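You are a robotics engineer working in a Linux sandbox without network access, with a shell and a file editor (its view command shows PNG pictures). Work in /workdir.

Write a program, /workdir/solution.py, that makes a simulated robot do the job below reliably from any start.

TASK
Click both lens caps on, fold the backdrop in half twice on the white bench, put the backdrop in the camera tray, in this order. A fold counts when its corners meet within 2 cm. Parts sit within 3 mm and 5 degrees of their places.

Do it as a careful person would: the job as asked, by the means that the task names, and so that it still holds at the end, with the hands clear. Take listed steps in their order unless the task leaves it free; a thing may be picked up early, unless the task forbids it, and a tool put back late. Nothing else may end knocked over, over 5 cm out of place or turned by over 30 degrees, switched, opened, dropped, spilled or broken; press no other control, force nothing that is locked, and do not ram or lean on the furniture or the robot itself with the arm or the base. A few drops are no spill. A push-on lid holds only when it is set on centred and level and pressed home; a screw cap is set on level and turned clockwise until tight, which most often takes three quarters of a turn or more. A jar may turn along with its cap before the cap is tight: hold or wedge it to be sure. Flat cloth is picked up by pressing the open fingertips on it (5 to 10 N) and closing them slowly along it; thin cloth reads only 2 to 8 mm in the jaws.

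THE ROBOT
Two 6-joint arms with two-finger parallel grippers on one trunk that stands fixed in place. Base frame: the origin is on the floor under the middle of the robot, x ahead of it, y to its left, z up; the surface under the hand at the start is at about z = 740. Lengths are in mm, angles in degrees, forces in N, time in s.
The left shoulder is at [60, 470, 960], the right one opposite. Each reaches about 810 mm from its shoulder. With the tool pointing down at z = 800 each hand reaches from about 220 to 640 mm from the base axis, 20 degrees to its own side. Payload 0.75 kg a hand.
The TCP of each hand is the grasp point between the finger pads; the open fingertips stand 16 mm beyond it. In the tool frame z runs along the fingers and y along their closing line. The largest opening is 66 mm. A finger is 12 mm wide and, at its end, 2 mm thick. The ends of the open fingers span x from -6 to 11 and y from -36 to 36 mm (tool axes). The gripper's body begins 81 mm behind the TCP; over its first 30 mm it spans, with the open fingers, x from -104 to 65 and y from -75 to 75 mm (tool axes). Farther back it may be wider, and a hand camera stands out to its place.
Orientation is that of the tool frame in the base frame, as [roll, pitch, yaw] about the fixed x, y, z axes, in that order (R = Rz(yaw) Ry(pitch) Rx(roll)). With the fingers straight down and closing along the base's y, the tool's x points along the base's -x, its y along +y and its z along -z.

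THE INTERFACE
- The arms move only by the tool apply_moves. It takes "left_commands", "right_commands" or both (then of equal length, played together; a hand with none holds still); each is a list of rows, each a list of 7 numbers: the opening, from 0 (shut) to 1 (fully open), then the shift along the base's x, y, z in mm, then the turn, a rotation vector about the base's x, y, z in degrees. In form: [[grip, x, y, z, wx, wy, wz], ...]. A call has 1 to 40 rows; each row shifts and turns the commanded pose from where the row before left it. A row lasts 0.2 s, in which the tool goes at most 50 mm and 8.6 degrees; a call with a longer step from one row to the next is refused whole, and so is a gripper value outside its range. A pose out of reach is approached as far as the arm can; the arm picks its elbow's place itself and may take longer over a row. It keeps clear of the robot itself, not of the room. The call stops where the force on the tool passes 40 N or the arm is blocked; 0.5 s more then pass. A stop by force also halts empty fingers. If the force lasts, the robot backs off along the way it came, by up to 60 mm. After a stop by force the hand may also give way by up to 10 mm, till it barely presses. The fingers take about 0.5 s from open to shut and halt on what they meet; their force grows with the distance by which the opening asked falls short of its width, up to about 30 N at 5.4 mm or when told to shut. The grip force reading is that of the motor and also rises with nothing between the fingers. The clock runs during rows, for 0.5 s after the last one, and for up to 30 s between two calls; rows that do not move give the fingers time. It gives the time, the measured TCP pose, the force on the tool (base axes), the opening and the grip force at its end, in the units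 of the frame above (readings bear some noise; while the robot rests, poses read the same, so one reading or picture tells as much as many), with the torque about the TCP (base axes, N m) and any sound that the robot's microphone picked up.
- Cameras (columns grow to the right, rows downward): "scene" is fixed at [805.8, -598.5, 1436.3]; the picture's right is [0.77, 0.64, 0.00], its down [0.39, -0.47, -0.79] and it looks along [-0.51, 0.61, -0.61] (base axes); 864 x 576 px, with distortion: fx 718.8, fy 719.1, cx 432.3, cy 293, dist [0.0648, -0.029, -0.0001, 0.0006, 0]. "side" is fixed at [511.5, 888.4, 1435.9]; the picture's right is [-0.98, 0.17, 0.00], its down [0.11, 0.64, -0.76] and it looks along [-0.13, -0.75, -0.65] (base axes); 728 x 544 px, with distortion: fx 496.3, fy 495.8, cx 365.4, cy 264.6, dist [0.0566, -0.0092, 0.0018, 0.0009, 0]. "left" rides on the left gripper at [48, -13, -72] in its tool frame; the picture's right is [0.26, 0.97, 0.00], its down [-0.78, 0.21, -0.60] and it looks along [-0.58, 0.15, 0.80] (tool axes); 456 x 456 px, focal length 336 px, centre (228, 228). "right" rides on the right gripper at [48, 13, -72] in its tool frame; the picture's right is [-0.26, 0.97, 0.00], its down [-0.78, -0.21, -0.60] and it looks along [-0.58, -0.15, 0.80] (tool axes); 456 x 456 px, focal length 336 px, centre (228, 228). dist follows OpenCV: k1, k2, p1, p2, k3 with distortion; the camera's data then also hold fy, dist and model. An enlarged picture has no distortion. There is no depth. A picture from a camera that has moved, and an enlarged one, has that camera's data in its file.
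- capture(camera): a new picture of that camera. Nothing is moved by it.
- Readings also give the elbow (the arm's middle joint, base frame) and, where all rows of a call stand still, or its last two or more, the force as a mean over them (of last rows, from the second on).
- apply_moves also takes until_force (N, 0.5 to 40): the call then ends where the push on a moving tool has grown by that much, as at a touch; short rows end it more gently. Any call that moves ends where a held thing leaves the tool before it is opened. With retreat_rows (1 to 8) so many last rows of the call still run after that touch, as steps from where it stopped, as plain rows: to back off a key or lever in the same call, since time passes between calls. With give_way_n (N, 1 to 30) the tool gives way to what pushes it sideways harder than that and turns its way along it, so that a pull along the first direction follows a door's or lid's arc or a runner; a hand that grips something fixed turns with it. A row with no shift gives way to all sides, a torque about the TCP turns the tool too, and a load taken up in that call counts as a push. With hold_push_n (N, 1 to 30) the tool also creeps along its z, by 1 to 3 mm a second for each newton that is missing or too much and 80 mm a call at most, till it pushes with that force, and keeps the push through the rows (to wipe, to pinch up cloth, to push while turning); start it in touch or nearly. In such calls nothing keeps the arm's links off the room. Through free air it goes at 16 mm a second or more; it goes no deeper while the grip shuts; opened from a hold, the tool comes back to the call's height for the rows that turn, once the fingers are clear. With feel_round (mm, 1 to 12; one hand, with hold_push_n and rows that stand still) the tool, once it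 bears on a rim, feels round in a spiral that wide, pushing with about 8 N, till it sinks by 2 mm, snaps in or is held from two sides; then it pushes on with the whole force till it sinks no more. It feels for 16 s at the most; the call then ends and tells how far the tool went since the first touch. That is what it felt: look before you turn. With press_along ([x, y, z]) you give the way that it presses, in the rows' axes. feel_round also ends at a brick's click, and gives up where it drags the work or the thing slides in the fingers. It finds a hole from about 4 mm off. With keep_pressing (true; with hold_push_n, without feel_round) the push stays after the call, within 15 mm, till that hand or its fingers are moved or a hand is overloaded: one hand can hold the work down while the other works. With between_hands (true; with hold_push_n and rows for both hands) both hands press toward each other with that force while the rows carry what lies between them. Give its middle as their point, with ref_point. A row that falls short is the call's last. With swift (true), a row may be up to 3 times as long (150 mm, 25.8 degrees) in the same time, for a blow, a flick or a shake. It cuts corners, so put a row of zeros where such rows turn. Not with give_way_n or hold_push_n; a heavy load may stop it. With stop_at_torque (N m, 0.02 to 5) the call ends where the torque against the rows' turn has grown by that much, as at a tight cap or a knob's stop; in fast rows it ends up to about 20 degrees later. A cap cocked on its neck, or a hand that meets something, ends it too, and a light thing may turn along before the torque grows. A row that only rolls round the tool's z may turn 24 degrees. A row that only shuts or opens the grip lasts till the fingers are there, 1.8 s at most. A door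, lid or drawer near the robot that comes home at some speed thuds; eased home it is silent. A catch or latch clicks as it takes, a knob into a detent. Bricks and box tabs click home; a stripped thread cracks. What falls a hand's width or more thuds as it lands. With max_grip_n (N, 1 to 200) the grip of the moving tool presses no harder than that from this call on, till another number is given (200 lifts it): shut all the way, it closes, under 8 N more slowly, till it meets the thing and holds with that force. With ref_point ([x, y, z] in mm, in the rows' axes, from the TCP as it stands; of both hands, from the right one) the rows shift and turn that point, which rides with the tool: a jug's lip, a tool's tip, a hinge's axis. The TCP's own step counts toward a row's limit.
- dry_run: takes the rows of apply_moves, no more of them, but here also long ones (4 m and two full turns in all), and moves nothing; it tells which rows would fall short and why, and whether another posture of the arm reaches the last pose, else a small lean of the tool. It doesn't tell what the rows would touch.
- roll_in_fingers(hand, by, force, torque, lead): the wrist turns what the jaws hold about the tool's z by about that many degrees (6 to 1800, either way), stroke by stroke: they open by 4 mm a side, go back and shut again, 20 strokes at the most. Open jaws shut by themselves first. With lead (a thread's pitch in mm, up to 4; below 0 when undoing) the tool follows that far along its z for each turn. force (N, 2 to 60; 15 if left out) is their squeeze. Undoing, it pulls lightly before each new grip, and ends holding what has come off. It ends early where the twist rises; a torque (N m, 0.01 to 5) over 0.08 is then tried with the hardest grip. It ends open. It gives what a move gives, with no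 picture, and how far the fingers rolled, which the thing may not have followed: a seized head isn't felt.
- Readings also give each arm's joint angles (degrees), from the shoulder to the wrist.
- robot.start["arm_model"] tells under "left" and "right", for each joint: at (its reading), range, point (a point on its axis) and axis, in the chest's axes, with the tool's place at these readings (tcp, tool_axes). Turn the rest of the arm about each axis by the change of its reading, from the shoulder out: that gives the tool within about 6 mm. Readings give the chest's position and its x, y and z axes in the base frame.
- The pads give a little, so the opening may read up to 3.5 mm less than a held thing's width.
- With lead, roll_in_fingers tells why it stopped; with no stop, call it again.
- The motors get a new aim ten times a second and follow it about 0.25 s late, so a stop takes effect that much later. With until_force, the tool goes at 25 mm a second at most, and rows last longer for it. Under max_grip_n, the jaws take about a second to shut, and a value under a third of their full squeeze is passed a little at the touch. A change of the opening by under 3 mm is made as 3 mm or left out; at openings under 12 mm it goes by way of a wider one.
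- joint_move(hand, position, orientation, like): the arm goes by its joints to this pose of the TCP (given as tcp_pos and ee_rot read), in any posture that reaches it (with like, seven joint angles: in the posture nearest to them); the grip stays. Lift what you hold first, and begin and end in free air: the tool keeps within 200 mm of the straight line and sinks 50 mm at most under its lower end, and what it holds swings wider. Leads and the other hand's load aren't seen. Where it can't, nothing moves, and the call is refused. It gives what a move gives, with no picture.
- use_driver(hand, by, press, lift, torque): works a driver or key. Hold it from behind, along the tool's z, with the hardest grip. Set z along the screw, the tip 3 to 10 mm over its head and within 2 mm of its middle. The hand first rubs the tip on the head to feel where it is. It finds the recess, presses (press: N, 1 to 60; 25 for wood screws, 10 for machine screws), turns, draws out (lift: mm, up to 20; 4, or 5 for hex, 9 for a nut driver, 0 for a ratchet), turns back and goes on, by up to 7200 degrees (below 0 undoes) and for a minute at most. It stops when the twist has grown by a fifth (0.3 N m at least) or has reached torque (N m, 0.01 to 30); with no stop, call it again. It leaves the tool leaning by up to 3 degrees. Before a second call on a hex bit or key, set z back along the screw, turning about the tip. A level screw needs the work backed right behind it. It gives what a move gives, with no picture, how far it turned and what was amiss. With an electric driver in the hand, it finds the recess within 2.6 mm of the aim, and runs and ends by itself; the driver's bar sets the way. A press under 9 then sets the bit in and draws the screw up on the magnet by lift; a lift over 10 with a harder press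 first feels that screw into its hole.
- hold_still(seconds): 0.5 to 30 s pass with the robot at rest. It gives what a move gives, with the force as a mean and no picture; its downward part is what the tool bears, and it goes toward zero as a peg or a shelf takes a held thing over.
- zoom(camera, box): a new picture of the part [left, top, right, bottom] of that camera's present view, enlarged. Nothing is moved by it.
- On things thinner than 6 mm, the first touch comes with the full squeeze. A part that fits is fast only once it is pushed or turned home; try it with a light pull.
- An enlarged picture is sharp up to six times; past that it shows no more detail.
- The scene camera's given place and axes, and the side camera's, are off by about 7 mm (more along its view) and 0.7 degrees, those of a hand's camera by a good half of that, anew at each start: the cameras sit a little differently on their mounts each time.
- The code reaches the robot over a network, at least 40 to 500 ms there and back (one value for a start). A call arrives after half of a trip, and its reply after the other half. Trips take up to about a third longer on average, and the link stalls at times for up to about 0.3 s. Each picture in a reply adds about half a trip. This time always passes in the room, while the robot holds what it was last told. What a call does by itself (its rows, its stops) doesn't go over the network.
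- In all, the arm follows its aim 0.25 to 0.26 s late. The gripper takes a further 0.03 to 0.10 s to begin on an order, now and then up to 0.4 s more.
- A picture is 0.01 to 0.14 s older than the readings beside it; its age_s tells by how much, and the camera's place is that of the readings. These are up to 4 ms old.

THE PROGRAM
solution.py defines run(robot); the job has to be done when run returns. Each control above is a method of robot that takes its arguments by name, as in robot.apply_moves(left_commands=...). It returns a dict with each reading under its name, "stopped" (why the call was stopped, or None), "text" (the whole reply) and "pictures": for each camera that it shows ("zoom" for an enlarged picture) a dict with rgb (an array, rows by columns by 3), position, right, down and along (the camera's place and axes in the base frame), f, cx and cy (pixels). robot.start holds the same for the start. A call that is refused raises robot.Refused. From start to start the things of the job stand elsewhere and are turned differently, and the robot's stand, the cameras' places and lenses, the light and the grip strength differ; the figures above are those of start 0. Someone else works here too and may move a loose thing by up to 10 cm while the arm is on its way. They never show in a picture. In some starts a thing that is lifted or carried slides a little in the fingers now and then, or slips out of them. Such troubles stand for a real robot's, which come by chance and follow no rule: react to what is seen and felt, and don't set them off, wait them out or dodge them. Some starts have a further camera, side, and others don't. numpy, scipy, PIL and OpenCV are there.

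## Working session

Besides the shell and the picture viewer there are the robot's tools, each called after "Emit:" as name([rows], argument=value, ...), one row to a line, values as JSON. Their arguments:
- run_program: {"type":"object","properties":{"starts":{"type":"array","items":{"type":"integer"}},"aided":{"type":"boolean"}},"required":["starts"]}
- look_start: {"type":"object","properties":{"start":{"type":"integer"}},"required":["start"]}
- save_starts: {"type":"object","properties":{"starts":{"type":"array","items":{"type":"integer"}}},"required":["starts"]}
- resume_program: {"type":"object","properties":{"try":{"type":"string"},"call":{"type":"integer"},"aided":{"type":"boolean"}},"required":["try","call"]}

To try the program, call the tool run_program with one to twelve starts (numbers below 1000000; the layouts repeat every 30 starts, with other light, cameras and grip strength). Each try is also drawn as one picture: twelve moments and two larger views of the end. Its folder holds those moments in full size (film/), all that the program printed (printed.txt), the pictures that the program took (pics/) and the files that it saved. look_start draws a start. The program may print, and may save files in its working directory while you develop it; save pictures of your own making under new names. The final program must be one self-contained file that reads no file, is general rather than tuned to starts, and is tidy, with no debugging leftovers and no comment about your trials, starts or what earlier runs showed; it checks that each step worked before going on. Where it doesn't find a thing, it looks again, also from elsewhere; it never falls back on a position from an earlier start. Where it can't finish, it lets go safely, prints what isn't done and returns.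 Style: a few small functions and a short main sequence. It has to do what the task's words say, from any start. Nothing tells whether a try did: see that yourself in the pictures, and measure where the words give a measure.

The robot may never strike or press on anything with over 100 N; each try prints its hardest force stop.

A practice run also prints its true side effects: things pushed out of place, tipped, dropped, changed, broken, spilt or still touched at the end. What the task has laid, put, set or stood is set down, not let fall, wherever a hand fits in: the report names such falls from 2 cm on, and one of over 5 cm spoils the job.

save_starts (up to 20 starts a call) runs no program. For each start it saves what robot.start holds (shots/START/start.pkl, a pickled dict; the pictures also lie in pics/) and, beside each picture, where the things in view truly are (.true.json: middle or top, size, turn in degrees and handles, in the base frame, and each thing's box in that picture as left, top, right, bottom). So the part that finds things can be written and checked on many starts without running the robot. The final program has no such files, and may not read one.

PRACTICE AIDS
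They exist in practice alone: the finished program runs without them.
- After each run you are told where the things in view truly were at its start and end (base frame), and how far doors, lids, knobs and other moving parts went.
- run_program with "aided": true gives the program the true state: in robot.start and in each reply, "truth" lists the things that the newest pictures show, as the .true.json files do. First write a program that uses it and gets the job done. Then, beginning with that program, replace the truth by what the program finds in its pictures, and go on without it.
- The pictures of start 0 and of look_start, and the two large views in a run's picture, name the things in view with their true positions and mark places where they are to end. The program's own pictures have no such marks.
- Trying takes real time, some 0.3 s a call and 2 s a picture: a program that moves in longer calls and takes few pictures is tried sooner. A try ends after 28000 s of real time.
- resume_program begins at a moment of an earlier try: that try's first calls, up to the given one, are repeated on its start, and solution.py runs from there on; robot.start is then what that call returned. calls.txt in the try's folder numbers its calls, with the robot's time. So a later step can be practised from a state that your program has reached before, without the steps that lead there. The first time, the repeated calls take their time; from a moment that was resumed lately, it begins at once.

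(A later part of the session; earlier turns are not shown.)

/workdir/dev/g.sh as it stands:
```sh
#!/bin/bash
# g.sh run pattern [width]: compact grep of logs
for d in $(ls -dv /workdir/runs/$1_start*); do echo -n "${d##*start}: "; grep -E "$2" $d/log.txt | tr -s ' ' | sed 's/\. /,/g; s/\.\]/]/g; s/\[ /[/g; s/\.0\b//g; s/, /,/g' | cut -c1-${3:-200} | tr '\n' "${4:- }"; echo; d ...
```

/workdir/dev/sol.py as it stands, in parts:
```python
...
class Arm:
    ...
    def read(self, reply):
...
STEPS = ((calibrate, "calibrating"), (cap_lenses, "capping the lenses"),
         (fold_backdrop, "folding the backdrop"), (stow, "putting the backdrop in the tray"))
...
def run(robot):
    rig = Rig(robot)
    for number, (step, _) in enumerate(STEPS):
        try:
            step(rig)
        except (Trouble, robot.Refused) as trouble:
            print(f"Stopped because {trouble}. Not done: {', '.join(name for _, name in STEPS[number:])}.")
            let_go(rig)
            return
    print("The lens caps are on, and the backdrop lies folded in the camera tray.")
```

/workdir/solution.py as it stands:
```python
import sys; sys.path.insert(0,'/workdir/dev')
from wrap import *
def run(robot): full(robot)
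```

Emit:
run_program(starts=[101,102,103,104,105,106,107,108,109,110,111,112], aided=true)

```text
start 101: the program ran to its end; ended at 257 s after 181 calls; force stops 0; side effects: none; picture: runs/064_start101/film.png
truly, at the start (base frame, mm): lens cap middle [296.0, -153.0, 747.0], turned -120.0 degrees; lens cap middle [358.0, -369.0, 747.0], turned -100.0 degrees; backdrop middle [495.0, 29.0, 751.0], its own corners [[350.0, 154.0, 741.0], [403.0, -125.0, 741.0], [639.0, -96.0, 741.0], [592.0, 188.0, 741.0]], 53% lying open; white bench top [595.0, 470.0, 740.0], turned -90.0 degrees; backdrop tray top [465.0, 405.0, 744.0], turned -90.0 degrees
truly, at the end (base frame, mm): lens cap middle [529.0, -290.0, 821.0], turned -121.0 degrees; lens cap middle [461.0, -290.0, 821.0], turned -101.0 degrees; backdrop middle [460.0, 396.0, 750.0], its own corners [[530.0, 300.0, 750.0], [534.0, 298.0, 746.0], [534.0, 298.0, 748.0], [534.0, 302.0, 749.0]], 26% lying open; white bench top [595.0, 470.0, 740.0], turned -90.0 degrees; backdrop tray top [465.0, 405.0, 744.0], turned -90.0 degrees; camera tray middle [465.0, 405.0, 757.0], turned -90.0 degrees; stack tube middle [525.0, 610.0, 790.0], turned -90.0 degrees; test slug middle [395.0, 640.0, 752.0], turned -90.0 degrees; test slug middle [375.0, 720.0, 752.0], turned -90.0 degrees; tube bridge middle [515.0, 710.0, 763.0], turned -95.0 degrees; filter bowl middle [575.0, -630.0, 790.0], turned -90.0 degrees

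start 102: the program ran to its end; ended at 269 s after 183 calls; force stops 0; side effects: none; picture: runs/064_start102/film.png
truly, at the start (base frame, mm): lens cap middle [409.0, -167.0, 747.0], turned -60.0 degrees; lens cap middle [326.0, -305.0, 747.0], turned -85.0 degrees; backdrop middle [495.0, 29.0, 751.0], its own corners [[350.0, 154.0, 741.0], [403.0, -125.0, 741.0], [639.0, -96.0, 741.0], [592.0, 188.0, 741.0]], 53% lying open; white bench top [595.0, 470.0, 740.0], turned -90.0 degrees; backdrop tray top [465.0, 405.0, 744.0], turned -90.0 degrees; camera tray middle [465.0, 405.0, 757.0], turned -90.0 degrees
truly, at the end (base frame, mm): lens cap middle [461.0, -290.0, 821.0], turned 0.0 degrees; lens cap middle [529.0, -290.0, 821.0], turned -83.0 degrees; backdrop middle [464.0, 392.0, 750.0], its own corners [[537.0, 300.0, 749.0], [539.0, 295.0, 746.0], [540.0, 295.0, 748.0], [543.0, 303.0, 748.0]], 27% lying open; white bench top [595.0, 470.0, 740.0], turned -90.0 degrees; backdrop tray top [465.0, 405.0, 744.0], turned -90.0 degrees; camera tray middle [465.0, 405.0, 757.0], turned -90.0 degrees; stack tube middle [525.0, 610.0, 790.0], turned -90.0 degrees; test slug middle [395.0, 640.0, 752.0], turned -90.0 degrees; test slug middle [375.0, 720.0, 752.0], turned -90.0 degrees; tube bridge middle [515.0, 710.0, 763.0], turned -95.0 degrees; filter bowl middle [575.0, -630.0, 790.0], turned -90.0 degrees

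start 103: the program ran to its end; ended at 287 s after 182 calls; force stops 0; side effects: none; picture: runs/064_start103/film.png
truly, at the start (base frame, mm): lens cap middle [357.0, -236.0, 747.0], turned -69.0 degrees; lens cap middle [336.0, -313.0, 747.0], turned -108.0 degrees; backdrop middle [495.0, 29.0, 751.0], its own corners [[350.0, 154.0, 741.0], [403.0, -125.0, 741.0], [639.0, -96.0, 741.0], [592.0, 188.0, 741.0]], 53% lying open; white bench top [595.0, 470.0, 740.0], turned -90.0 degrees; backdrop tray top [465.0, 405.0, 744.0], turned -90.0 degrees
truly, at the end (base frame, mm): lens cap middle [461.0, -290.0, 821.0], turned -90.0 degrees; lens cap middle [529.0, -290.0, 821.0], turned -107.0 degrees; backdrop middle [457.0, 394.0, 749.0], its own corners [[530.0, 302.0, 750.0], [535.0, 300.0, 746.0], [535.0, 299.0, 747.0], [535.0, 303.0, 749.0]], 27% lying open; white bench top [595.0, 470.0, 740.0], turned -90.0 degrees; backdrop tray top [465.0, 405.0, 744.0], turned -90.0 degrees; camera tray middle [465.0, 405.0, 757.0], turned -90.0 degrees; stack tube middle [525.0, 610.0, 790.0], turned -90.0 degrees; test slug middle [395.0, 640.0, 752.0], turned -90.0 degrees; test slug middle [375.0, 720.0, 752.0], turned -90.0 degrees; tube bridge middle [515.0, 710.0, 763.0], turned -95.0 degrees; filter bowl middle [575.0, -630.0, 790.0], turned -90.0 degrees

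start 104: the program ran to its end; ended at 285 s after 192 calls; force stops 0; side effects: none; picture: runs/064_start104/film.png
truly, at the start (base frame, mm): lens cap middle [351.0, -218.0, 747.0], turned -53.0 degrees; lens cap middle [399.0, -361.0, 747.0], turned -82.0 degrees; backdrop middle [495.0, 29.0, 751.0], its own corners [[350.0, 154.0, 741.0], [403.0, -125.0, 741.0], [639.0, -96.0, 741.0], [592.0, 188.0, 741.0]], 53% lying open; white bench top [595.0, 470.0, 740.0], turned -90.0 degrees; backdrop tray top [465.0, 405.0, 744.0], turned -90.0 degrees; camera tray middle [465.0, 405.0, 757.0], turned -90.0 degrees
truly, at the end (base frame, mm): lens cap middle [529.0, -290.0, 821.0], turned -54.0 degrees; lens cap middle [461.0, -290.0, 821.0], turned -86.0 degrees; backdrop middle [461.0, 395.0, 750.0], its own corners [[533.0, 306.0, 750.0], [543.0, 301.0, 747.0], [542.0, 300.0, 748.0], [543.0, 310.0, 749.0]], 26% lying open; white bench top [595.0, 470.0, 740.0], turned -90.0 degrees; backdrop tray top [465.0, 405.0, 744.0], turned -90.0 degrees; camera tray middle [465.0, 405.0, 757.0], turned -90.0 degrees; stack tube middle [525.0, 610.0, 790.0], turned -90.0 degrees; test slug middle [395.0, 640.0, 752.0], turned -90.0 degrees; test slug middle [375.0, 720.0, 752.0], turned -90.0 degrees; tube bridge middle [515.0, 710.0, 763.0], turned -95.0 degrees; filter bowl middle [575.0, -630.0, 790.0], turned -90.0 degrees

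start 105: the program ran to its end; ended at 269 s after 183 calls; force stops 0; side effects: none; picture: runs/064_start105/film.png
truly, at the start (base frame, mm): lens cap middle [468.0, -151.0, 747.0], turned -68.0 degrees; lens cap middle [386.0, -282.0, 747.0], turned -95.0 degrees; backdrop middle [495.0, 29.0, 751.0], its own corners [[350.0, 154.0, 741.0], [403.0, -125.0, 741.0], [639.0, -96.0, 741.0], [592.0, 188.0, 741.0]], 53% lying open; white bench top [595.0, 470.0, 740.0], turned -90.0 degrees; backdrop tray top [465.0, 405.0, 744.0], turned -90.0 degrees; camera tray middle [465.0, 405.0, 757.0], turned -90.0 degrees
truly, at the end (base frame, mm): lens cap middle [529.0, -290.0, 821.0], turned -9.0 degrees; lens cap middle [461.0, -290.0, 821.0], turned -101.0 degrees; backdrop middle [464.0, 394.0, 750.0], its own corners [[539.0, 307.0, 750.0], [545.0, 300.0, 746.0], [545.0, 297.0, 748.0], [549.0, 309.0, 748.0]], 27% lying open; white bench top [595.0, 470.0, 740.0], turned -90.0 degrees; backdrop tray top [465.0, 405.0, 744.0], turned -90.0 degrees; camera tray middle [465.0, 405.0, 757.0], turned -90.0 degrees; stack tube middle [525.0, 610.0, 790.0], turned -90.0 degrees; test slug middle [395.0, 640.0, 752.0], turned -90.0 degrees; tube bridge middle [515.0, 710.0, 763.0], turned -95.0 degrees; test slug middle [375.0, 720.0, 752.0], turned -90.0 degrees; filter bowl middle [575.0, -630.0, 790.0], turned -90.0 degrees

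start 106: the program ran to its end; ended at 251 s after 194 calls; force stops 0; side effects: none; picture: runs/064_start106/film.png
truly, at the start (base frame, mm): lens cap middle [360.0, -212.0, 747.0], turned -50.0 degrees; lens cap middle [454.0, -191.0, 747.0], turned -67.0 degrees; backdrop middle [495.0, 29.0, 751.0], its own corners [[350.0, 154.0, 741.0], [403.0, -125.0, 741.0], [639.0, -96.0, 741.0], [592.0, 188.0, 741.0]], 53% lying open; white bench top [595.0, 470.0, 740.0], turned -90.0 degrees; backdrop tray top [465.0, 405.0, 744.0], turned -90.0 degrees; camera tray middle [465.0, 405.0, 757.0], turned -90.0 degrees
truly, at the end (base frame, mm): lens cap middle [529.0, -290.0, 821.0], turned -51.0 degrees; lens cap middle [461.0, -290.0, 821.0], turned 22.0 degrees; backdrop middle [451.0, 395.0, 749.0], its own corners [[523.0, 300.0, 750.0], [527.0, 300.0, 746.0], [527.0, 297.0, 748.0], [531.0, 304.0, 748.0]], 27% lying open; white bench top [595.0, 470.0, 740.0], turned -90.0 degrees; backdrop tray top [465.0, 405.0, 744.0], turned -90.0 degrees; camera tray middle [465.0, 405.0, 757.0], turned -90.0 degrees; stack tube middle [525.0, 610.0, 790.0], turned -90.0 degrees; test slug middle [395.0, 640.0, 752.0], turned -90.0 degrees; test slug middle [375.0, 720.0, 752.0], turned -90.0 degrees; tube bridge middle [515.0, 710.0, 763.0], turned -95.0 degrees; filter bowl middle [575.0, -630.0, 790.0], turned -90.0 degrees

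start 107: the program ran to its end; ended at 276 s after 183 calls; force stops 0; side effects: none; picture: runs/064_start107/film.png
truly, at the start (base frame, mm): lens cap middle [319.0, -245.0, 747.0], turned -89.0 degrees; lens cap middle [333.0, -362.0, 747.0], turned -90.0 degrees; backdrop middle [495.0, 29.0, 751.0], its own corners [[350.0, 154.0, 741.0], [403.0, -125.0, 741.0], [639.0, -96.0, 741.0], [592.0, 188.0, 741.0]], 53% lying open; white bench top [595.0, 470.0, 740.0], turned -90.0 degrees; backdrop tray top [465.0, 405.0, 744.0], turned -90.0 degrees
truly, at the end (base frame, mm): lens cap middle [529.0, -290.0, 821.0], turned -76.0 degrees; lens cap middle [461.0, -290.0, 821.0], turned -90.0 degrees; backdrop middle [461.0, 395.0, 750.0], its own corners [[529.0, 301.0, 750.0], [531.0, 296.0, 745.0], [532.0, 291.0, 747.0], [532.0, 299.0, 749.0]], 27% lying open; white bench top [595.0, 470.0, 740.0], turned -90.0 degrees; backdrop tray top [465.0, 405.0, 744.0], turned -90.0 degrees; camera tray middle [465.0, 405.0, 757.0], turned -90.0 degrees; stack tube middle [525.0, 610.0, 790.0], turned -90.0 degrees; test slug middle [395.0, 640.0, 752.0], turned -90.0 degrees; tube bridge middle [515.0, 710.0, 763.0], turned -95.0 degrees; test slug middle [375.0, 720.0, 752.0], turned -90.0 degrees; filter bowl middle [575.0, -630.0, 790.0], turned -90.0 degrees

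start 108: the program ran to its end; ended at 228 s after 182 calls; force stops 0; side effects: none; picture: runs/064_start108/film.png
truly, at the start (base frame, mm): lens cap middle [309.0, -250.0, 747.0], turned -61.0 degrees; lens cap middle [469.0, -375.0, 747.0], turned -87.0 degrees; backdrop middle [495.0, 29.0, 751.0], its own corners [[350.0, 154.0, 741.0], [403.0, -125.0, 741.0], [639.0, -96.0, 741.0], [592.0, 188.0, 741.0]], 53% lying open; white bench top [595.0, 470.0, 740.0], turned -90.0 degrees; backdrop tray top [465.0, 405.0, 744.0], turned -90.0 degrees; camera tray middle [465.0, 405.0, 757.0], turned -90.0 degrees
truly, at the end (base frame, mm): lens cap middle [529.0, -290.0, 821.0], turned -60.0 degrees; lens cap middle [461.0, -290.0, 821.0], turned -147.0 degrees; backdrop middle [452.0, 395.0, 749.0], its own corners [[520.0, 298.0, 750.0], [527.0, 300.0, 746.0], [527.0, 297.0, 747.0], [524.0, 298.0, 749.0]], 28% lying open; white bench top [595.0, 470.0, 740.0], turned -90.0 degrees; backdrop tray top [465.0, 405.0, 744.0], turned -90.0 degrees; camera tray middle [465.0, 405.0, 757.0], turned -90.0 degrees; stack tube middle [525.0, 610.0, 790.0], turned -90.0 degrees; test slug middle [395.0, 640.0, 752.0], turned -90.0 degrees; test slug middle [375.0, 720.0, 752.0], turned -90.0 degrees; tube bridge middle [515.0, 710.0, 763.0], turned -95.0 degrees; filter bowl middle [575.0, -630.0, 790.0], turned -90.0 degrees

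start 109: the program ran to its end; ended at 265 s after 184 calls; force stops 0; side effects: none; picture: runs/064_start109/film.png
truly, at the start (base frame, mm): lens cap middle [465.0, -185.0, 747.0], turned -74.0 degrees; lens cap middle [373.0, -308.0, 747.0], turned -118.0 degrees; backdrop middle [495.0, 29.0, 751.0], its own corners [[350.0, 154.0, 741.0], [403.0, -125.0, 741.0], [639.0, -96.0, 741.0], [592.0, 188.0, 741.0]], 53% lying open; white bench top [595.0, 470.0, 740.0], turned -90.0 degrees; backdrop tray top [465.0, 405.0, 744.0], turned -90.0 degrees; camera tray middle [465.0, 405.0, 757.0], turned -90.0 degrees
truly, at the end (base frame, mm): lens cap middle [529.0, -290.0, 821.0], turned -25.0 degrees; lens cap middle [461.0, -290.0, 821.0], turned -118.0 degrees; backdrop middle [450.0, 392.0, 750.0], its own corners [[522.0, 300.0, 749.0], [528.0, 298.0, 746.0], [528.0, 296.0, 748.0], [529.0, 303.0, 749.0]], 26% lying open; white bench top [595.0, 470.0, 740.0], turned -90.0 degrees; backdrop tray top [465.0, 405.0, 744.0], turned -90.0 degrees; camera tray middle [465.0, 405.0, 757.0], turned -90.0 degrees; stack tube middle [525.0, 610.0, 790.0], turned -90.0 degrees; test slug middle [395.0, 640.0, 752.0], turned -90.0 degrees; test slug middle [375.0, 720.0, 752.0], turned -90.0 degrees; tube bridge middle [515.0, 710.0, 763.0], turned -95.0 degrees; filter bowl middle [575.0, -630.0, 790.0], turned -90.0 degrees

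start 110: the program ran to its end; ended at 228 s after 182 calls; force stops 0; side effects: none; picture: runs/064_start110/film.png
truly, at the start (base frame, mm): lens cap middle [294.0, -271.0, 747.0], turned -56.0 degrees; lens cap middle [353.0, -358.0, 747.0], turned -69.0 degrees; backdrop middle [495.0, 29.0, 751.0], its own corners [[350.0, 154.0, 741.0], [403.0, -125.0, 741.0], [639.0, -96.0, 741.0], [592.0, 188.0, 741.0]], 53% lying open; white bench top [595.0, 470.0, 740.0], turned -90.0 degrees; backdrop tray top [465.0, 405.0, 744.0], turned -90.0 degrees
truly, at the end (base frame, mm): lens cap middle [529.0, -290.0, 821.0], turned -56.0 degrees; lens cap middle [461.0, -290.0, 821.0], turned -79.0 degrees; backdrop middle [455.0, 392.0, 749.0], its own corners [[527.0, 300.0, 750.0], [537.0, 301.0, 747.0], [535.0, 298.0, 748.0], [533.0, 303.0, 749.0]], 27% lying open; white bench top [595.0, 470.0, 740.0], turned -90.0 degrees; backdrop tray top [465.0, 405.0, 744.0], turned -90.0 degrees; camera tray middle [465.0, 405.0, 757.0], turned -90.0 degrees; stack tube middle [525.0, 610.0, 790.0], turned -90.0 degrees; test slug middle [395.0, 640.0, 752.0], turned -90.0 degrees; test slug middle [375.0, 720.0, 752.0], turned -90.0 degrees; tube bridge middle [515.0, 710.0, 763.0], turned -95.0 degrees; filter bowl middle [575.0, -630.0, 790.0], turned -90.0 degrees

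start 111: the program ran to its end; ended at 324 s after 195 calls; force stops 0; side effects: none; picture: runs/064_start111/film.png
truly, at the start (base frame, mm): lens cap middle [489.0, -148.0, 747.0], turned -97.0 degrees; lens cap middle [358.0, -327.0, 747.0], turned -76.0 degrees; backdrop middle [495.0, 29.0, 751.0], its own corners [[350.0, 154.0, 741.0], [403.0, -125.0, 741.0], [639.0, -96.0, 741.0], [592.0, 188.0, 741.0]], 53% lying open; white bench top [595.0, 470.0, 740.0], turned -90.0 degrees; backdrop tray top [465.0, 405.0, 744.0], turned -90.0 degrees
truly, at the end (base frame, mm): lens cap middle [529.0, -290.0, 821.0], turned -36.0 degrees; lens cap middle [461.0, -290.0, 821.0], turned -80.0 degrees; backdrop middle [464.0, 395.0, 750.0], its own corners [[535.0, 307.0, 750.0], [548.0, 304.0, 747.0], [548.0, 302.0, 749.0], [545.0, 308.0, 750.0]], 27% lying open; white bench top [595.0, 470.0, 740.0], turned -90.0 degrees; backdrop tray top [465.0, 405.0, 744.0], turned -90.0 degrees; camera tray middle [465.0, 405.0, 757.0], turned -90.0 degrees; stack tube middle [525.0, 610.0, 790.0], turned -90.0 degrees; test slug middle [395.0, 640.0, 752.0], turned -90.0 degrees; test slug middle [375.0, 720.0, 752.0], turned -90.0 degrees; tube bridge middle [515.0, 710.0, 763.0], turned -95.0 degrees; filter bowl middle [575.0, -630.0, 790.0], turned -90.0 degrees

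start 112: the program ran to its end; ended at 231 s after 193 calls; force stops 0; side effects: none; picture: runs/064_start112/film.png
truly, at the start (base frame, mm): lens cap middle [366.0, -177.0, 747.0], turned -69.0 degrees; lens cap middle [370.0, -307.0, 747.0], turned -67.0 degrees; backdrop middle [495.0, 29.0, 751.0], its own corners [[350.0, 154.0, 741.0], [403.0, -125.0, 741.0], [639.0, -96.0, 741.0], [592.0, 188.0, 741.0]], 53% lying open; white bench top [595.0, 470.0, 740.0], turned -90.0 degrees; backdrop tray top [465.0, 405.0, 744.0], turned -90.0 degrees; camera tray middle [465.0, 405.0, 757.0], turned -90.0 degrees
truly, at the end (base frame, mm): lens cap middle [529.0, -290.0, 821.0], turned -77.0 degrees; lens cap middle [461.0, -290.0, 821.0], turned -99.0 degrees; backdrop middle [456.0, 397.0, 750.0], its own corners [[533.0, 310.0, 751.0], [538.0, 308.0, 746.0], [539.0, 304.0, 748.0], [537.0, 310.0, 749.0]], 27% lying open; white bench top [595.0, 470.0, 740.0], turned -90.0 degrees; backdrop tray top [465.0, 405.0, 744.0], turned -90.0 degrees; camera tray middle [465.0, 405.0, 757.0], turned -90.0 degrees; stack tube middle [525.0, 610.0, 790.0], turned -90.0 degrees; test slug middle [395.0, 640.0, 752.0], turned -90.0 degrees; test slug middle [375.0, 720.0, 752.0], turned -90.0 degrees; tube bridge middle [515.0, 710.0, 763.0], turned -95.0 degrees; filter bowl middle [575.0, -630.0, 790.0], turned -90.0 degrees
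```

```bash
cd /workdir; cp dev/sol.py dev/sol_064.py; cp dev/sol.py solution.py; dev/g.sh 064 '^REP (prestroke|folded|end)|TROUBLE|out of reach|FOLLOW' 90 | sed 's/REP //g; s/ at \[[-0-9,]*\]//g; s/\],\[[-0-9,]*\],\[[-0-9,]*\],\[/|/g' | cut -c1-200; dev/g.sh 064 '^(PAIR|SLIDE False|PICK False|PRESS False|W )' 40; cat runs/064*/printed.txt | sort | uniq -c
```

```text
101: prestroke 44 [[23,23|33,27]] FOLLOW [4,-2] [-2,-9] folded 9 [[-5,-5|2,-1]] end 6 [[-4,2|0,4]] 
102: prestroke 50 [[26,24|37,32]] FOLLOW [1,-2] [0,-7] folded 9 [[0,-1|7,4]] end 9 [[-2,5|4,8]] 
103: prestroke 48 [[32,17|40,23]] FOLLOW [0,-0] [-5,-4] folded 9 [[-5,-5|2,1]] end 7 [[-5,2|0,4]] 
104: prestroke 48 [[19,23|32,33]] FOLLOW [7,-6] [-0,0] folded 15 [[-8,-4|3,5]] end 12 [[-10,6|0,10]] 
105: prestroke 60 [[29,30|42,42]] FOLLOW [2,0] [-2,-11] folded 17 [[-5,-3|8,7]] end 13 [[-6,8|4,10]] 
106: prestroke 59 [[26,28|40,40]] FOLLOW [3,-1] [-2,-2] folded 17 [[-7,-11|6,0]] end 9 [[-4,2|4,6]] 
107: prestroke 48 [[31,12|40,21]] FOLLOW [-0,-2] [6,-2] folded 13 [[-10,-7|-3,-2]] end 11 [[-2,8|0,6]] 
108: prestroke 42 [[26,16|33,22]] FOLLOW [5,-1] [0,-4] folded 14 [[-6,-9|0,-5]] end 8 [[-7,0|-3,0]] 
109: prestroke 48 [[22,22|32,32]] FOLLOW [2,-2] [-1,4] folded 10 [[-3,-6|4,1]] end 8 [[-6,3|1,6]] 
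110: prestroke 43 [[22,15|32,23]] FOLLOW [3,-4] [-3,3] folded 13 [[-7,-6|-1,-2]] end 10 [[-9,0|-3,4]] 
111: prestroke 42 [[16,18|30,28]] FOLLOW [5,-3] [2,4] folded 14 [[-8,-5|3,2]] end 14 [[-13,4|-3,5]] 
112: prestroke 43 [[24,15|35,23]] FOLLOW [2,-3] [-5,-3] folded 8 [[-3,-3|1,0]] end 9 [[-6,4|-2,4]] 
101: PAIR [-2,5] [0,4] W 8.8 aside -1 
102: PAIR [-2,5] [-2,2] W 8.7 aside -3 
103: PAIR [-4,7] [1,4] W 9 aside -1 
104: PICK False 66 PAIR [-3,4] [1,3] W 8.6 aside -1 
105: PAIR [-2,5] [-1,3] W 7 aside -3 
106: PICK False 66.1 PAIR [0,6] [1,7] W 7.2 aside -1 
107: PAIR [-3,7] [0,6] W 8.5 aside -1 
108: PAIR [-6,6] [0,5] W 8.3 aside 1 
109: PAIR [-5,7] [0,5] W 7.8 aside 0 
110: PAIR [-3,6] [2,6] W 9 aside 0 
111: PICK False 66 PAIR [-2,5] [0,3] W 7.1 aside -1 
112: PICK False 66 PAIR [-3,6] [0,5] W 8.3 aside 0 
```

```bash
cd /workdir && python3 - <<'E'
s=open('dev/sol.py').read()
s=s.replace('''        except (Trouble, robot.Refused) as trouble:
            print(f"Stopped because {trouble}. Not done: {', '.join(name for _, name in STEPS[number:])}.")''','''        except Exception as trouble:
            print(f"Stopped: {trouble}. Not done: {', '.join(name for _, name in STEPS[number:])}.")''')
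open('dev/sol.py','w').write(s)
E
cp dev/sol.py solution.py; cp dev/sol.py dev/sol_065.py; python3 -m pyflakes solution.py 2>/dev/null; python3 - <<'E'
import ast,re
s=open('/workdir/solution.py').read(); t=ast.parse(s)
names=[n.name for n in ast.walk(t) if isinstance(n,(ast.FunctionDef,ast.ClassDef))]+[x.id for n in t.body if isinstance(n,ast.Assign) for g in n.targets for x in ast.walk(g) if isinstance(x,ast.Name)]
print('unused:',[n for n in names if len(re.findall(r'\b'+n+r'\b',s))<2])
print('longest line',max(map(len,s.split('\n'))),'lines',s.count('\n'))
print(re.findall(r'open\(|pickle|truth|import \w+',s))
E
sed -n '/^def follow_corner/,/^def packet_corners/p' solution.py; tail -25 solution.py
```

```text
unused: []
longest line 131 lines 913
['import namedtuple', 'import dataclass', 'import cv2', 'import numpy', 'import ndimage', 'import least_squares', 'import Rotation']
def follow_corner(rig, under, axes):
    """Where a stroke has left the lower corner, which shows as a step in the cloth's right edge."""
    points = outline_near(close_up(rig, "right", under, 70), under, 21)
    picks = [points[np.argmax(points @ axes @ [slope, -1, 0])] for slope in (0.4, 0.1) if len(points)]
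    return next((p for p in picks if norm(p - under) < 18), under + 5 * axes[:, 0])


def overhang(rig, under, axes, least):
    """How far the upper half reaches ahead and to the left of the corner under it; it shows from least ahead."""
    middle = under + axes @ [20, 20, 0]
    points = outline_near(close_up(rig, "right", middle, 70), middle, 65)
    ahead, left, _ = ((points - under) @ axes).T
    if not any(ahead > least):
        raise Trouble("the free corner of the second fold was not seen")
    end = left[ahead > least].min()
    return np.array([ahead[left < end + 22].max(), end, 0])


def match_corners(rig, under, axes):
    """Steer the held half till its free corner lies on the one under it, as the right hand's camera sees them."""
    ahead, left, _ = axes.T
    stroke(rig, under + axes @ (overhang(rig, under, axes, 7) + [-11, 32, 0]), ahead)
    watch(rig, under)
    p, R = rig.pose("left")
    rig.move({"left": Pose(at(p, BENCH + 34), R)}, 40, onward=True)
    under = follow_corner(rig, under, axes)
    for aim, least in MATCH:
        gap = np.minimum(aim - overhang(rig, under, axes, least), 0)
        if norm(gap) > 4:
            p, R = rig.pose("left")
            goal = {"left": Pose(at(p + axes @ gap - 0.65 * gap[0] * left, BENCH + 34), R)}
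            rig.move(goal, 40, onward=True)
            rig.settle(goal, within=3, tries=1)


def fold_second(rig):
    """Let go with the right hand, and carry the left end of the crease over to where it was."""
    start, end = (at(rig.pose(h).p, CLOTH + 1) for h in HANDS)
    left = unit(start - end)
    ahead = np.cross(left, UP)
    rig.grip(["right"], 30, rows=2)
    rise(rig, ["right"], BENCH + 140)
    under = lower_corner(rig, Corner(end + 138 * ahead + 4 * left, unit(ahead - left)))
    for share, out, height, roll, tilt, yaw in PAGE:
        p = at(start + share * (end - start) + out * ahead, BENCH + height)
        rig.move({"left": Pose(p, tilted(bearing(ahead) + yaw, tilt, -90 - roll))}, 100)
        if not holds_cloth(rig, "left"):
            raise Trouble("the backdrop slipped during the second fold")
    match_corners(rig, under, np.c_[ahead, left, UP])
    release(rig, "left", 18)


def packet_corners(rig):
# ---------------------------------------------------------------- the job

STEPS = ((calibrate, "calibrating"), (cap_lenses, "capping the lenses"),
         (fold_backdrop, "folding the backdrop"), (stow, "putting the backdrop in the tray"))


def let_go(rig):
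    """Lower whatever is held onto what lies below, open the fingers and lift the hands clear."""
    for hand in HANDS:
        if rig.arms[hand].opening == 0 and rig.arms[hand].width > 1.0:
            p, R = rig.pose(hand)
            rig.move({hand: Pose(at(p, BENCH + 5 + 30 * norm(R[:2, 2])), R)}, 25, until_force=12)
        release(rig, hand, 50)


def run(robot):
    rig = Rig(robot)
    for number, (step, _) in enumerate(STEPS):
        try:
            step(rig)
        except Exception as trouble:
            print(f"Stopped: {trouble}. Not done: {', '.join(name for _, name in STEPS[number:])}.")
            let_go(rig)
            return
    print("The lens caps are on, and the backdrop lies folded in the camera tray.")
```

Emit:
run_program(starts=[113,114,115,116,117,118,119,120,121,122,123,124])

```text
start 113: the program ran to its end; ended at 230 s after 180 calls; force stops 0; side effects: none; picture: runs/065_start113/film.png
truly, at the start (base frame, mm): lens cap middle [377.0, -188.0, 747.0], turned -100.0 degrees; lens cap middle [295.0, -289.0, 747.0], turned -64.0 degrees; backdrop middle [495.0, 29.0, 751.0], its own corners [[350.0, 154.0, 741.0], [403.0, -125.0, 741.0], [639.0, -96.0, 741.0], [592.0, 188.0, 741.0]], 53% lying open; backdrop tray top [465.0, 405.0, 744.0], turned -90.0 degrees; camera tray middle [465.0, 405.0, 757.0], turned -90.0 degrees
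truly, at the end (base frame, mm): lens cap middle [461.0, -290.0, 821.0], turned -100.0 degrees; lens cap middle [529.0, -290.0, 821.0], turned -64.0 degrees; backdrop middle [458.0, 398.0, 750.0], its own corners [[531.0, 308.0, 750.0], [538.0, 304.0, 747.0], [538.0, 303.0, 748.0], [540.0, 313.0, 749.0]], 27% lying open; white bench top [595.0, 470.0, 740.0], turned -90.0 degrees; backdrop tray top [465.0, 405.0, 744.0], turned -90.0 degrees; camera tray middle [465.0, 405.0, 757.0], turned -90.0 degrees; stack tube middle [525.0, 610.0, 790.0], turned -90.0 degrees; test slug middle [395.0, 640.0, 752.0], turned -90.0 degrees; test slug middle [375.0, 720.0, 752.0], turned -90.0 degrees; tube bridge middle [515.0, 710.0, 763.0], turned -95.0 degrees
The lens caps are on, and the backdrop lies folded in the camera tray.

start 114: the program ran to its end; ended at 240 s after 194 calls; force stops 0; side effects: none; picture: runs/065_start114/film.png
truly, at the start (base frame, mm): lens cap middle [410.0, -165.0, 747.0], turned -57.0 degrees; lens cap middle [333.0, -223.0, 747.0], turned -97.0 degrees; backdrop middle [495.0, 29.0, 751.0], its own corners [[350.0, 154.0, 741.0], [403.0, -125.0, 741.0], [639.0, -96.0, 741.0], [592.0, 188.0, 741.0]], 53% lying open; white bench top [595.0, 470.0, 740.0], turned -90.0 degrees; backdrop tray top [465.0, 405.0, 744.0], turned -90.0 degrees; camera tray middle [465.0, 405.0, 757.0], turned -90.0 degrees
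truly, at the end (base frame, mm): lens cap middle [529.0, -290.0, 821.0], turned -117.0 degrees; lens cap middle [461.0, -290.0, 821.0], turned -97.0 degrees; backdrop middle [467.0, 395.0, 749.0], its own corners [[541.0, 305.0, 750.0], [541.0, 295.0, 747.0], [539.0, 291.0, 748.0], [550.0, 311.0, 747.0]], 28% lying open; white bench top [595.0, 470.0, 740.0], turned -90.0 degrees; backdrop tray top [465.0, 405.0, 744.0], turned -90.0 degrees; camera tray middle [465.0, 405.0, 757.0], turned -90.0 degrees; stack tube middle [525.0, 610.0, 790.0], turned -90.0 degrees; test slug middle [395.0, 640.0, 752.0], turned -90.0 degrees; tube bridge middle [515.0, 710.0, 763.0], turned -95.0 degrees; test slug middle [375.0, 720.0, 752.0], turned -90.0 degrees; filter bowl middle [575.0, -630.0, 790.0], turned -90.0 degrees
The lens caps are on, and the backdrop lies folded in the camera tray.

start 115: the program ran to its end; ended at 218 s after 188 calls; force stops 0; side effects: none; picture: runs/065_start115/film.png
truly, at the start (base frame, mm): lens cap middle [425.0, -196.0, 747.0], turned -76.0 degrees; lens cap middle [329.0, -273.0, 747.0], turned -108.0 degrees; backdrop middle [495.0, 29.0, 751.0], its own corners [[350.0, 154.0, 741.0], [403.0, -125.0, 741.0], [639.0, -96.0, 741.0], [592.0, 188.0, 741.0]], 53% lying open; white bench top [595.0, 470.0, 740.0], turned -90.0 degrees; backdrop tray top [465.0, 405.0, 744.0], turned -90.0 degrees
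truly, at the end (base frame, mm): lens cap middle [461.0, -290.0, 821.0], turned -54.0 degrees; lens cap middle [529.0, -290.0, 821.0], turned -102.0 degrees; backdrop middle [456.0, 399.0, 749.0], its own corners [[528.0, 307.0, 750.0], [534.0, 303.0, 747.0], [534.0, 301.0, 749.0], [535.0, 308.0, 749.0]], 27% lying open; white bench top [595.0, 470.0, 740.0], turned -90.0 degrees; backdrop tray top [465.0, 405.0, 744.0], turned -90.0 degrees; camera tray middle [465.0, 405.0, 757.0], turned -90.0 degrees; stack tube middle [525.0, 610.0, 790.0], turned -90.0 degrees; test slug middle [395.0, 640.0, 752.0], turned -90.0 degrees; test slug middle [375.0, 720.0, 752.0], turned -90.0 degrees; tube bridge middle [515.0, 710.0, 763.0], turned -95.0 degrees; filter bowl middle [575.0, -630.0, 790.0], turned -90.0 degrees
The lens caps are on, and the backdrop lies folded in the camera tray.

start 116: the program ran to its end; ended at 240 s after 177 calls; force stops 0; side effects: none; picture: runs/065_start116/film.png
truly, at the start (base frame, mm): lens cap middle [374.0, -193.0, 747.0], turned -104.0 degrees; lens cap middle [318.0, -276.0, 747.0], turned -72.0 degrees; backdrop middle [495.0, 29.0, 751.0], its own corners [[350.0, 154.0, 741.0], [403.0, -125.0, 741.0], [639.0, -96.0, 741.0], [592.0, 188.0, 741.0]], 53% lying open; white bench top [595.0, 470.0, 740.0], turned -90.0 degrees; backdrop tray top [465.0, 405.0, 744.0], turned -90.0 degrees; camera tray middle [465.0, 405.0, 757.0], turned -90.0 degrees
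truly, at the end (base frame, mm): lens cap middle [461.0, -290.0, 821.0], turned -102.0 degrees; lens cap middle [529.0, -290.0, 821.0], turned -72.0 degrees; backdrop middle [457.0, 396.0, 749.0], its own corners [[529.0, 304.0, 750.0], [535.0, 301.0, 746.0], [534.0, 299.0, 748.0], [533.0, 306.0, 749.0]], 27% lying open; white bench top [595.0, 470.0, 740.0], turned -90.0 degrees; backdrop tray top [465.0, 405.0, 744.0], turned -90.0 degrees; camera tray middle [465.0, 405.0, 757.0], turned -90.0 degrees; stack tube middle [525.0, 610.0, 790.0], turned -90.0 degrees; test slug middle [395.0, 640.0, 752.0], turned -90.0 degrees; test slug middle [375.0, 720.0, 752.0], turned -90.0 degrees; tube bridge middle [515.0, 710.0, 763.0], turned -95.0 degrees; filter bowl middle [575.0, -630.0, 790.0], turned -90.0 degrees
The lens caps are on, and the backdrop lies folded in the camera tray.

start 117: the program ran to its end; ended at 231 s after 179 calls; force stops 0; side effects: none; picture: runs/065_start117/film.png
truly, at the start (base frame, mm): lens cap middle [375.0, -175.0, 747.0], turned -75.0 degrees; lens cap middle [371.0, -284.0, 747.0], turned -104.0 degrees; backdrop middle [495.0, 29.0, 751.0], its own corners [[350.0, 154.0, 741.0], [403.0, -125.0, 741.0], [639.0, -96.0, 741.0], [592.0, 188.0, 741.0]], 53% lying open; white bench top [595.0, 470.0, 740.0], turned -90.0 degrees; backdrop tray top [465.0, 405.0, 744.0], turned -90.0 degrees
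truly, at the end (base frame, mm): lens cap middle [529.0, -290.0, 821.0], turned -85.0 degrees; lens cap middle [461.0, -290.0, 821.0], turned -103.0 degrees; backdrop middle [457.0, 393.0, 749.0], its own corners [[535.0, 303.0, 749.0], [530.0, 296.0, 746.0], [532.0, 295.0, 748.0], [540.0, 304.0, 748.0]], 27% lying open; white bench top [595.0, 470.0, 740.0], turned -90.0 degrees; backdrop tray top [465.0, 405.0, 744.0], turned -90.0 degrees; camera tray middle [465.0, 405.0, 757.0], turned -90.0 degrees; stack tube middle [525.0, 610.0, 790.0], turned -90.0 degrees; test slug middle [395.0, 640.0, 752.0], turned -90.0 degrees; tube bridge middle [515.0, 710.0, 763.0], turned -95.0 degrees; test slug middle [375.0, 720.0, 752.0], turned -90.0 degrees; filter bowl middle [575.0, -630.0, 790.0], turned -90.0 degrees
The lens caps are on, and the backdrop lies folded in the camera tray.

start 118: the program ran to its end; ended at 269 s after 179 calls; force stops 0; side effects: none; picture: runs/065_start118/film.png
truly, at the start (base frame, mm): lens cap middle [503.0, -205.0, 747.0], turned -91.0 degrees; lens cap middle [356.0, -198.0, 747.0], turned -123.0 degrees; backdrop middle [495.0, 29.0, 751.0], its own corners [[350.0, 154.0, 741.0], [403.0, -125.0, 741.0], [639.0, -96.0, 741.0], [592.0, 188.0, 741.0]], 53% lying open; white bench top [595.0, 470.0, 740.0], turned -90.0 degrees; backdrop tray top [465.0, 405.0, 744.0], turned -90.0 degrees
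truly, at the end (base frame, mm): lens cap middle [461.0, -290.0, 821.0], turned -11.0 degrees; lens cap middle [529.0, -290.0, 821.0], turned -123.0 degrees; backdrop middle [454.0, 395.0, 750.0], its own corners [[527.0, 302.0, 750.0], [529.0, 301.0, 746.0], [530.0, 300.0, 747.0], [532.0, 302.0, 748.0]], 27% lying open; white bench top [595.0, 470.0, 740.0], turned -90.0 degrees; backdrop tray top [465.0, 405.0, 744.0], turned -90.0 degrees; camera tray middle [465.0, 405.0, 757.0], turned -90.0 degrees; stack tube middle [525.0, 610.0, 790.0], turned -90.0 degrees; test slug middle [395.0, 640.0, 752.0], turned -90.0 degrees; tube bridge middle [515.0, 710.0, 763.0], turned -95.0 degrees; test slug middle [375.0, 720.0, 752.0], turned -90.0 degrees; filter bowl middle [575.0, -630.0, 790.0], turned -90.0 degrees
The lens caps are on, and the backdrop lies folded in the camera tray.

start 119: the program ran to its end; ended at 304 s after 180 calls; force stops 0; side effects: none; picture: runs/065_start119/film.png
truly, at the start (base frame, mm): lens cap middle [498.0, -178.0, 747.0], turned -109.0 degrees; lens cap middle [300.0, -213.0, 747.0], turned -57.0 degrees; backdrop middle [495.0, 29.0, 751.0], its own corners [[350.0, 154.0, 741.0], [403.0, -125.0, 741.0], [639.0, -96.0, 741.0], [592.0, 188.0, 741.0]], 53% lying open; white bench top [595.0, 470.0, 740.0], turned -90.0 degrees; backdrop tray top [465.0, 405.0, 744.0], turned -90.0 degrees; camera tray middle [465.0, 405.0, 757.0], turned -90.0 degrees
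truly, at the end (base frame, mm): lens cap middle [461.0, -290.0, 821.0], turned -59.0 degrees; lens cap middle [529.0, -290.0, 821.0], turned -57.0 degrees; backdrop middle [455.0, 404.0, 748.0], its own corners [[532.0, 308.0, 749.0], [529.0, 311.0, 745.0], [531.0, 310.0, 747.0], [537.0, 312.0, 747.0]], 27% lying open; white bench top [595.0, 470.0, 740.0], turned -90.0 degrees; backdrop tray top [465.0, 405.0, 744.0], turned -90.0 degrees; camera tray middle [465.0, 405.0, 757.0], turned -90.0 degrees; stack tube middle [525.0, 610.0, 790.0], turned -90.0 degrees; test slug middle [395.0, 640.0, 752.0], turned -90.0 degrees; tube bridge middle [515.0, 710.0, 763.0], turned -95.0 degrees; test slug middle [375.0, 720.0, 752.0], turned -90.0 degrees; filter bowl middle [575.0, -630.0, 790.0], turned -90.0 degrees
The lens caps are on, and the backdrop lies folded in the camera tray.

start 120: the program ran to its end; ended at 254 s after 180 calls; force stops 0; side effects: none; picture: runs/065_start120/film.png
truly, at the start (base frame, mm): lens cap middle [328.0, -154.0, 747.0], turned -96.0 degrees; lens cap middle [311.0, -340.0, 747.0], turned -103.0 degrees; backdrop middle [495.0, 29.0, 751.0], its own corners [[350.0, 154.0, 741.0], [403.0, -125.0, 741.0], [639.0, -96.0, 741.0], [592.0, 188.0, 741.0]], 53% lying open; white bench top [595.0, 470.0, 740.0], turned -90.0 degrees; backdrop tray top [465.0, 405.0, 744.0], turned -90.0 degrees; camera tray middle [465.0, 405.0, 757.0], turned -90.0 degrees
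truly, at the end (base frame, mm): lens cap middle [529.0, -290.0, 821.0], turned -101.0 degrees; lens cap middle [461.0, -290.0, 821.0], turned -102.0 degrees; backdrop middle [456.0, 391.0, 749.0], its own corners [[528.0, 294.0, 750.0], [530.0, 295.0, 746.0], [529.0, 294.0, 747.0], [530.0, 293.0, 748.0]], 27% lying open; white bench top [595.0, 470.0, 740.0], turned -90.0 degrees; backdrop tray top [465.0, 405.0, 744.0], turned -90.0 degrees; camera tray middle [465.0, 405.0, 757.0], turned -90.0 degrees; stack tube middle [525.0, 610.0, 790.0], turned -90.0 degrees; test slug middle [395.0, 640.0, 752.0], turned -90.0 degrees; test slug middle [375.0, 720.0, 752.0], turned -90.0 degrees; tube bridge middle [515.0, 710.0, 763.0], turned -95.0 degrees; filter bowl middle [575.0, -630.0, 790.0], turned -90.0 degrees
The lens caps are on, and the backdrop lies folded in the camera tray.

start 121: the program ran to its end; ended at 296 s after 200 calls; force stops 0; side effects: none; picture: runs/065_start121/film.png
truly, at the start (base frame, mm): lens cap middle [291.0, -140.0, 747.0], turned -85.0 degrees; lens cap middle [406.0, -206.0, 747.0], turned -119.0 degrees; backdrop middle [495.0, 29.0, 751.0], its own corners [[350.0, 154.0, 741.0], [403.0, -125.0, 741.0], [639.0, -96.0, 741.0], [592.0, 188.0, 741.0]], 53% lying open; white bench top [595.0, 470.0, 740.0], turned -90.0 degrees; backdrop tray top [465.0, 405.0, 744.0], turned -90.0 degrees
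truly, at the end (base frame, mm): lens cap middle [529.0, -290.0, 821.0], turned -85.0 degrees; lens cap middle [461.0, -290.0, 821.0], turned -117.0 degrees; backdrop middle [464.0, 398.0, 749.0], its own corners [[525.0, 291.0, 747.0], [531.0, 298.0, 746.0], [529.0, 293.0, 747.0], [535.0, 302.0, 748.0]], 26% lying open; white bench top [595.0, 470.0, 740.0], turned -90.0 degrees; backdrop tray top [465.0, 405.0, 744.0], turned -90.0 degrees; camera tray middle [465.0, 405.0, 757.0], turned -90.0 degrees; stack tube middle [525.0, 610.0, 790.0], turned -90.0 degrees; test slug middle [395.0, 640.0, 752.0], turned -90.0 degrees; test slug middle [375.0, 720.0, 752.0], turned -90.0 degrees; tube bridge middle [515.0, 710.0, 763.0], turned -95.0 degrees; filter bowl middle [575.0, -630.0, 790.0], turned -90.0 degrees
The lens caps are on, and the backdrop lies folded in the camera tray.

start 122: the program ran to its end; ended at 256 s after 180 calls; force stops 0; side effects: none; picture: runs/065_start122/film.png
truly, at the start (base frame, mm): lens cap middle [368.0, -241.0, 747.0], turned -97.0 degrees; lens cap middle [296.0, -319.0, 747.0], turned -55.0 degrees; backdrop middle [495.0, 29.0, 751.0], its own corners [[350.0, 154.0, 741.0], [403.0, -125.0, 741.0], [639.0, -96.0, 741.0], [592.0, 188.0, 741.0]], 53% lying open; white bench top [595.0, 470.0, 740.0], turned -90.0 degrees; backdrop tray top [465.0, 405.0, 744.0], turned -90.0 degrees
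truly, at the end (base frame, mm): lens cap middle [461.0, -290.0, 821.0], turned -97.0 degrees; lens cap middle [529.0, -290.0, 821.0], turned -55.0 degrees; backdrop middle [461.0, 398.0, 749.0], its own corners [[532.0, 304.0, 749.0], [539.0, 302.0, 747.0], [536.0, 300.0, 748.0], [539.0, 308.0, 748.0]], 26% lying open; white bench top [595.0, 470.0, 740.0], turned -90.0 degrees; backdrop tray top [465.0, 405.0, 744.0], turned -90.0 degrees; camera tray middle [465.0, 405.0, 757.0], turned -90.0 degrees; stack tube middle [525.0, 610.0, 790.0], turned -90.0 degrees; test slug middle [395.0, 640.0, 752.0], turned -90.0 degrees; test slug middle [375.0, 720.0, 752.0], turned -90.0 degrees; tube bridge middle [515.0, 710.0, 763.0], turned -95.0 degrees; filter bowl middle [575.0, -630.0, 790.0], turned -90.0 degrees
The lens caps are on, and the backdrop lies folded in the camera tray.

start 123: the program ran to its end; ended at 236 s after 182 calls; force stops 0; side effects: none; picture: runs/065_start123/film.png
truly, at the start (base frame, mm): lens cap middle [406.0, -155.0, 747.0], turned -75.0 degrees; lens cap middle [300.0, -248.0, 747.0], turned -113.0 degrees; backdrop middle [495.0, 29.0, 751.0], its own corners [[350.0, 154.0, 741.0], [403.0, -125.0, 741.0], [639.0, -96.0, 741.0], [592.0, 188.0, 741.0]], 53% lying open; white bench top [595.0, 470.0, 740.0], turned -90.0 degrees; backdrop tray top [465.0, 405.0, 744.0], turned -90.0 degrees; camera tray middle [465.0, 405.0, 757.0], turned -90.0 degrees
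truly, at the end (base frame, mm): lens cap middle [529.0, -290.0, 821.0], turned -147.0 degrees; lens cap middle [461.0, -290.0, 821.0], turned -114.0 degrees; backdrop middle [454.0, 390.0, 750.0], its own corners [[528.0, 299.0, 750.0], [534.0, 297.0, 746.0], [535.0, 295.0, 748.0], [534.0, 301.0, 749.0]], 27% lying open; white bench top [595.0, 470.0, 740.0], turned -90.0 degrees; backdrop tray top [465.0, 405.0, 744.0], turned -90.0 degrees; camera tray middle [465.0, 405.0, 757.0], turned -90.0 degrees; stack tube middle [525.0, 610.0, 790.0], turned -90.0 degrees; test slug middle [395.0, 640.0, 752.0], turned -90.0 degrees; test slug middle [375.0, 720.0, 752.0], turned -90.0 degrees; tube bridge middle [515.0, 710.0, 763.0], turned -95.0 degrees; filter bowl middle [575.0, -630.0, 790.0], turned -90.0 degrees
The lens caps are on, and the backdrop lies folded in the camera tray.

start 124: the program ran to its end; ended at 285 s after 188 calls; force stops 0; side effects: none; picture: runs/065_start124/film.png
truly, at the start (base frame, mm): lens cap middle [350.0, -252.0, 747.0], turned -69.0 degrees; lens cap middle [290.0, -349.0, 747.0], turned -94.0 degrees; backdrop middle [495.0, 29.0, 751.0], its own corners [[350.0, 154.0, 741.0], [403.0, -125.0, 741.0], [639.0, -96.0, 741.0], [592.0, 188.0, 741.0]], 53% lying open; white bench top [595.0, 470.0, 740.0], turned -90.0 degrees; backdrop tray top [465.0, 405.0, 744.0], turned -90.0 degrees; camera tray middle [465.0, 405.0, 757.0], turned -90.0 degrees
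truly, at the end (base frame, mm): lens cap middle [461.0, -290.0, 821.0], turned -70.0 degrees; lens cap middle [529.0, -290.0, 821.0], turned -88.0 degrees; backdrop middle [454.0, 389.0, 749.0], its own corners [[529.0, 297.0, 749.0], [533.0, 295.0, 746.0], [533.0, 293.0, 748.0], [535.0, 301.0, 748.0]], 27% lying open; white bench top [595.0, 470.0, 740.0], turned -90.0 degrees; backdrop tray top [465.0, 405.0, 744.0], turned -90.0 degrees; camera tray middle [465.0, 405.0, 757.0], turned -90.0 degrees; stack tube middle [525.0, 610.0, 790.0], turned -90.0 degrees; test slug middle [395.0, 640.0, 752.0], turned -90.0 degrees; tube bridge middle [515.0, 710.0, 763.0], turned -95.0 degrees; test slug middle [375.0, 720.0, 752.0], turned -90.0 degrees; filter bowl middle [575.0, -630.0, 790.0], turned -90.0 degrees
The lens caps are on, and the backdrop lies folded in the camera tray.
```

```bash
cd /workdir; ls runs/065_start114/pics | grep png | tail -16 | tr '\n' ' '; tail -75 runs/065_start114/calls.txt | cut -c1-70 | awk '{printf "%s | ", $0}' | cut -c1-3000
```

```text
163_zoom.png 164_zoom.png 175_zoom.png 176_zoom.png 177_zoom.png 178_zoom.png 181_zoom.png 182_zoom.png 186_zoom.png 187_zoom.png 189_zoom.png 190_zoom.png 196_zoom.png 198_zoom.png 200_zoom.png 224_zoom.png 120 142.1 s apply_moves | 121 142.2 s zoom | 122 142.3 s zoom | 123 144.5 s apply_moves | 124 145.9 s apply_moves | 125 146.9 s apply_moves | 126 147.7 s apply_moves | 127 149.3 s apply_moves | 128 151.2 s apply_moves | 129 152.8 s apply_moves | 130 154.6 s apply_moves | 131 154.7 s zoom | 132 154.8 s zoom | 133 156.7 s apply_moves | 134 158.2 s apply_moves | 135 159.8 s apply_moves | 136 161.5 s apply_moves | 137 162.9 s apply_moves | 138 164.1 s apply_moves | 139 164.2 s zoom | 140 164.3 s zoom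 | 141 166.4 s apply_moves | 142 167.8 s apply_moves | 143 169.0 s apply_moves | 144 170.2 s apply_moves | 145 171.6 s apply_moves | 146 173.4 s apply_moves | 147 175.1 s apply_moves | 148 177.1 s apply_moves | 149 177.9 s apply_moves | 150 178.0 s zoom | 151 178.1 s zoom | 152 178.2 s zoom | 153 178.4 s zoom | 154 179.4 s apply_moves | 155 180.2 s apply_moves | 156 180.3 s zoom | 157 180.4 s zoom | 158 181.3 s apply_moves | 159 182.2 s apply_moves | 160 182.3 s zoom | 161 182.4 s zoom | 162 183.7 s apply_moves | 163 183.8 s zoom | 164 183.9 s zoom | 165 185.3 s apply_moves | 166 187.7 s apply_moves | 167 190.8 s joint_move | 168 192.8 s apply_moves | 169 192.9 s zoom | 170 195.0 s apply_moves | 171 195.0 s zoom | 172 196.0 s apply_moves | 173 196.2 s zoom | 174 198.6 s apply_moves | 175 202.4 s apply_moves | 176 203.6 s apply_moves | 177 204.4 s apply_moves | 178 205.2 s apply_moves | 179 206.6 s apply_moves | 180 207.8 s apply_moves | 181 209.9 s apply_moves | 182 212.0 s apply_moves | 183 219.1 s apply_moves | 184 222.4 s apply_moves | 185 225.0 s apply_moves | 186 226.8 s apply_moves | 187 228.6 s apply_moves | 188 230.2 s apply_moves | 189 231.7 s apply_moves | 190 233.0 s apply_moves | 191 234.8 s apply_moves | 192 238.2 s apply_moves | 193 239.8 s apply_moves | 194 239.9 s zoom | 
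```

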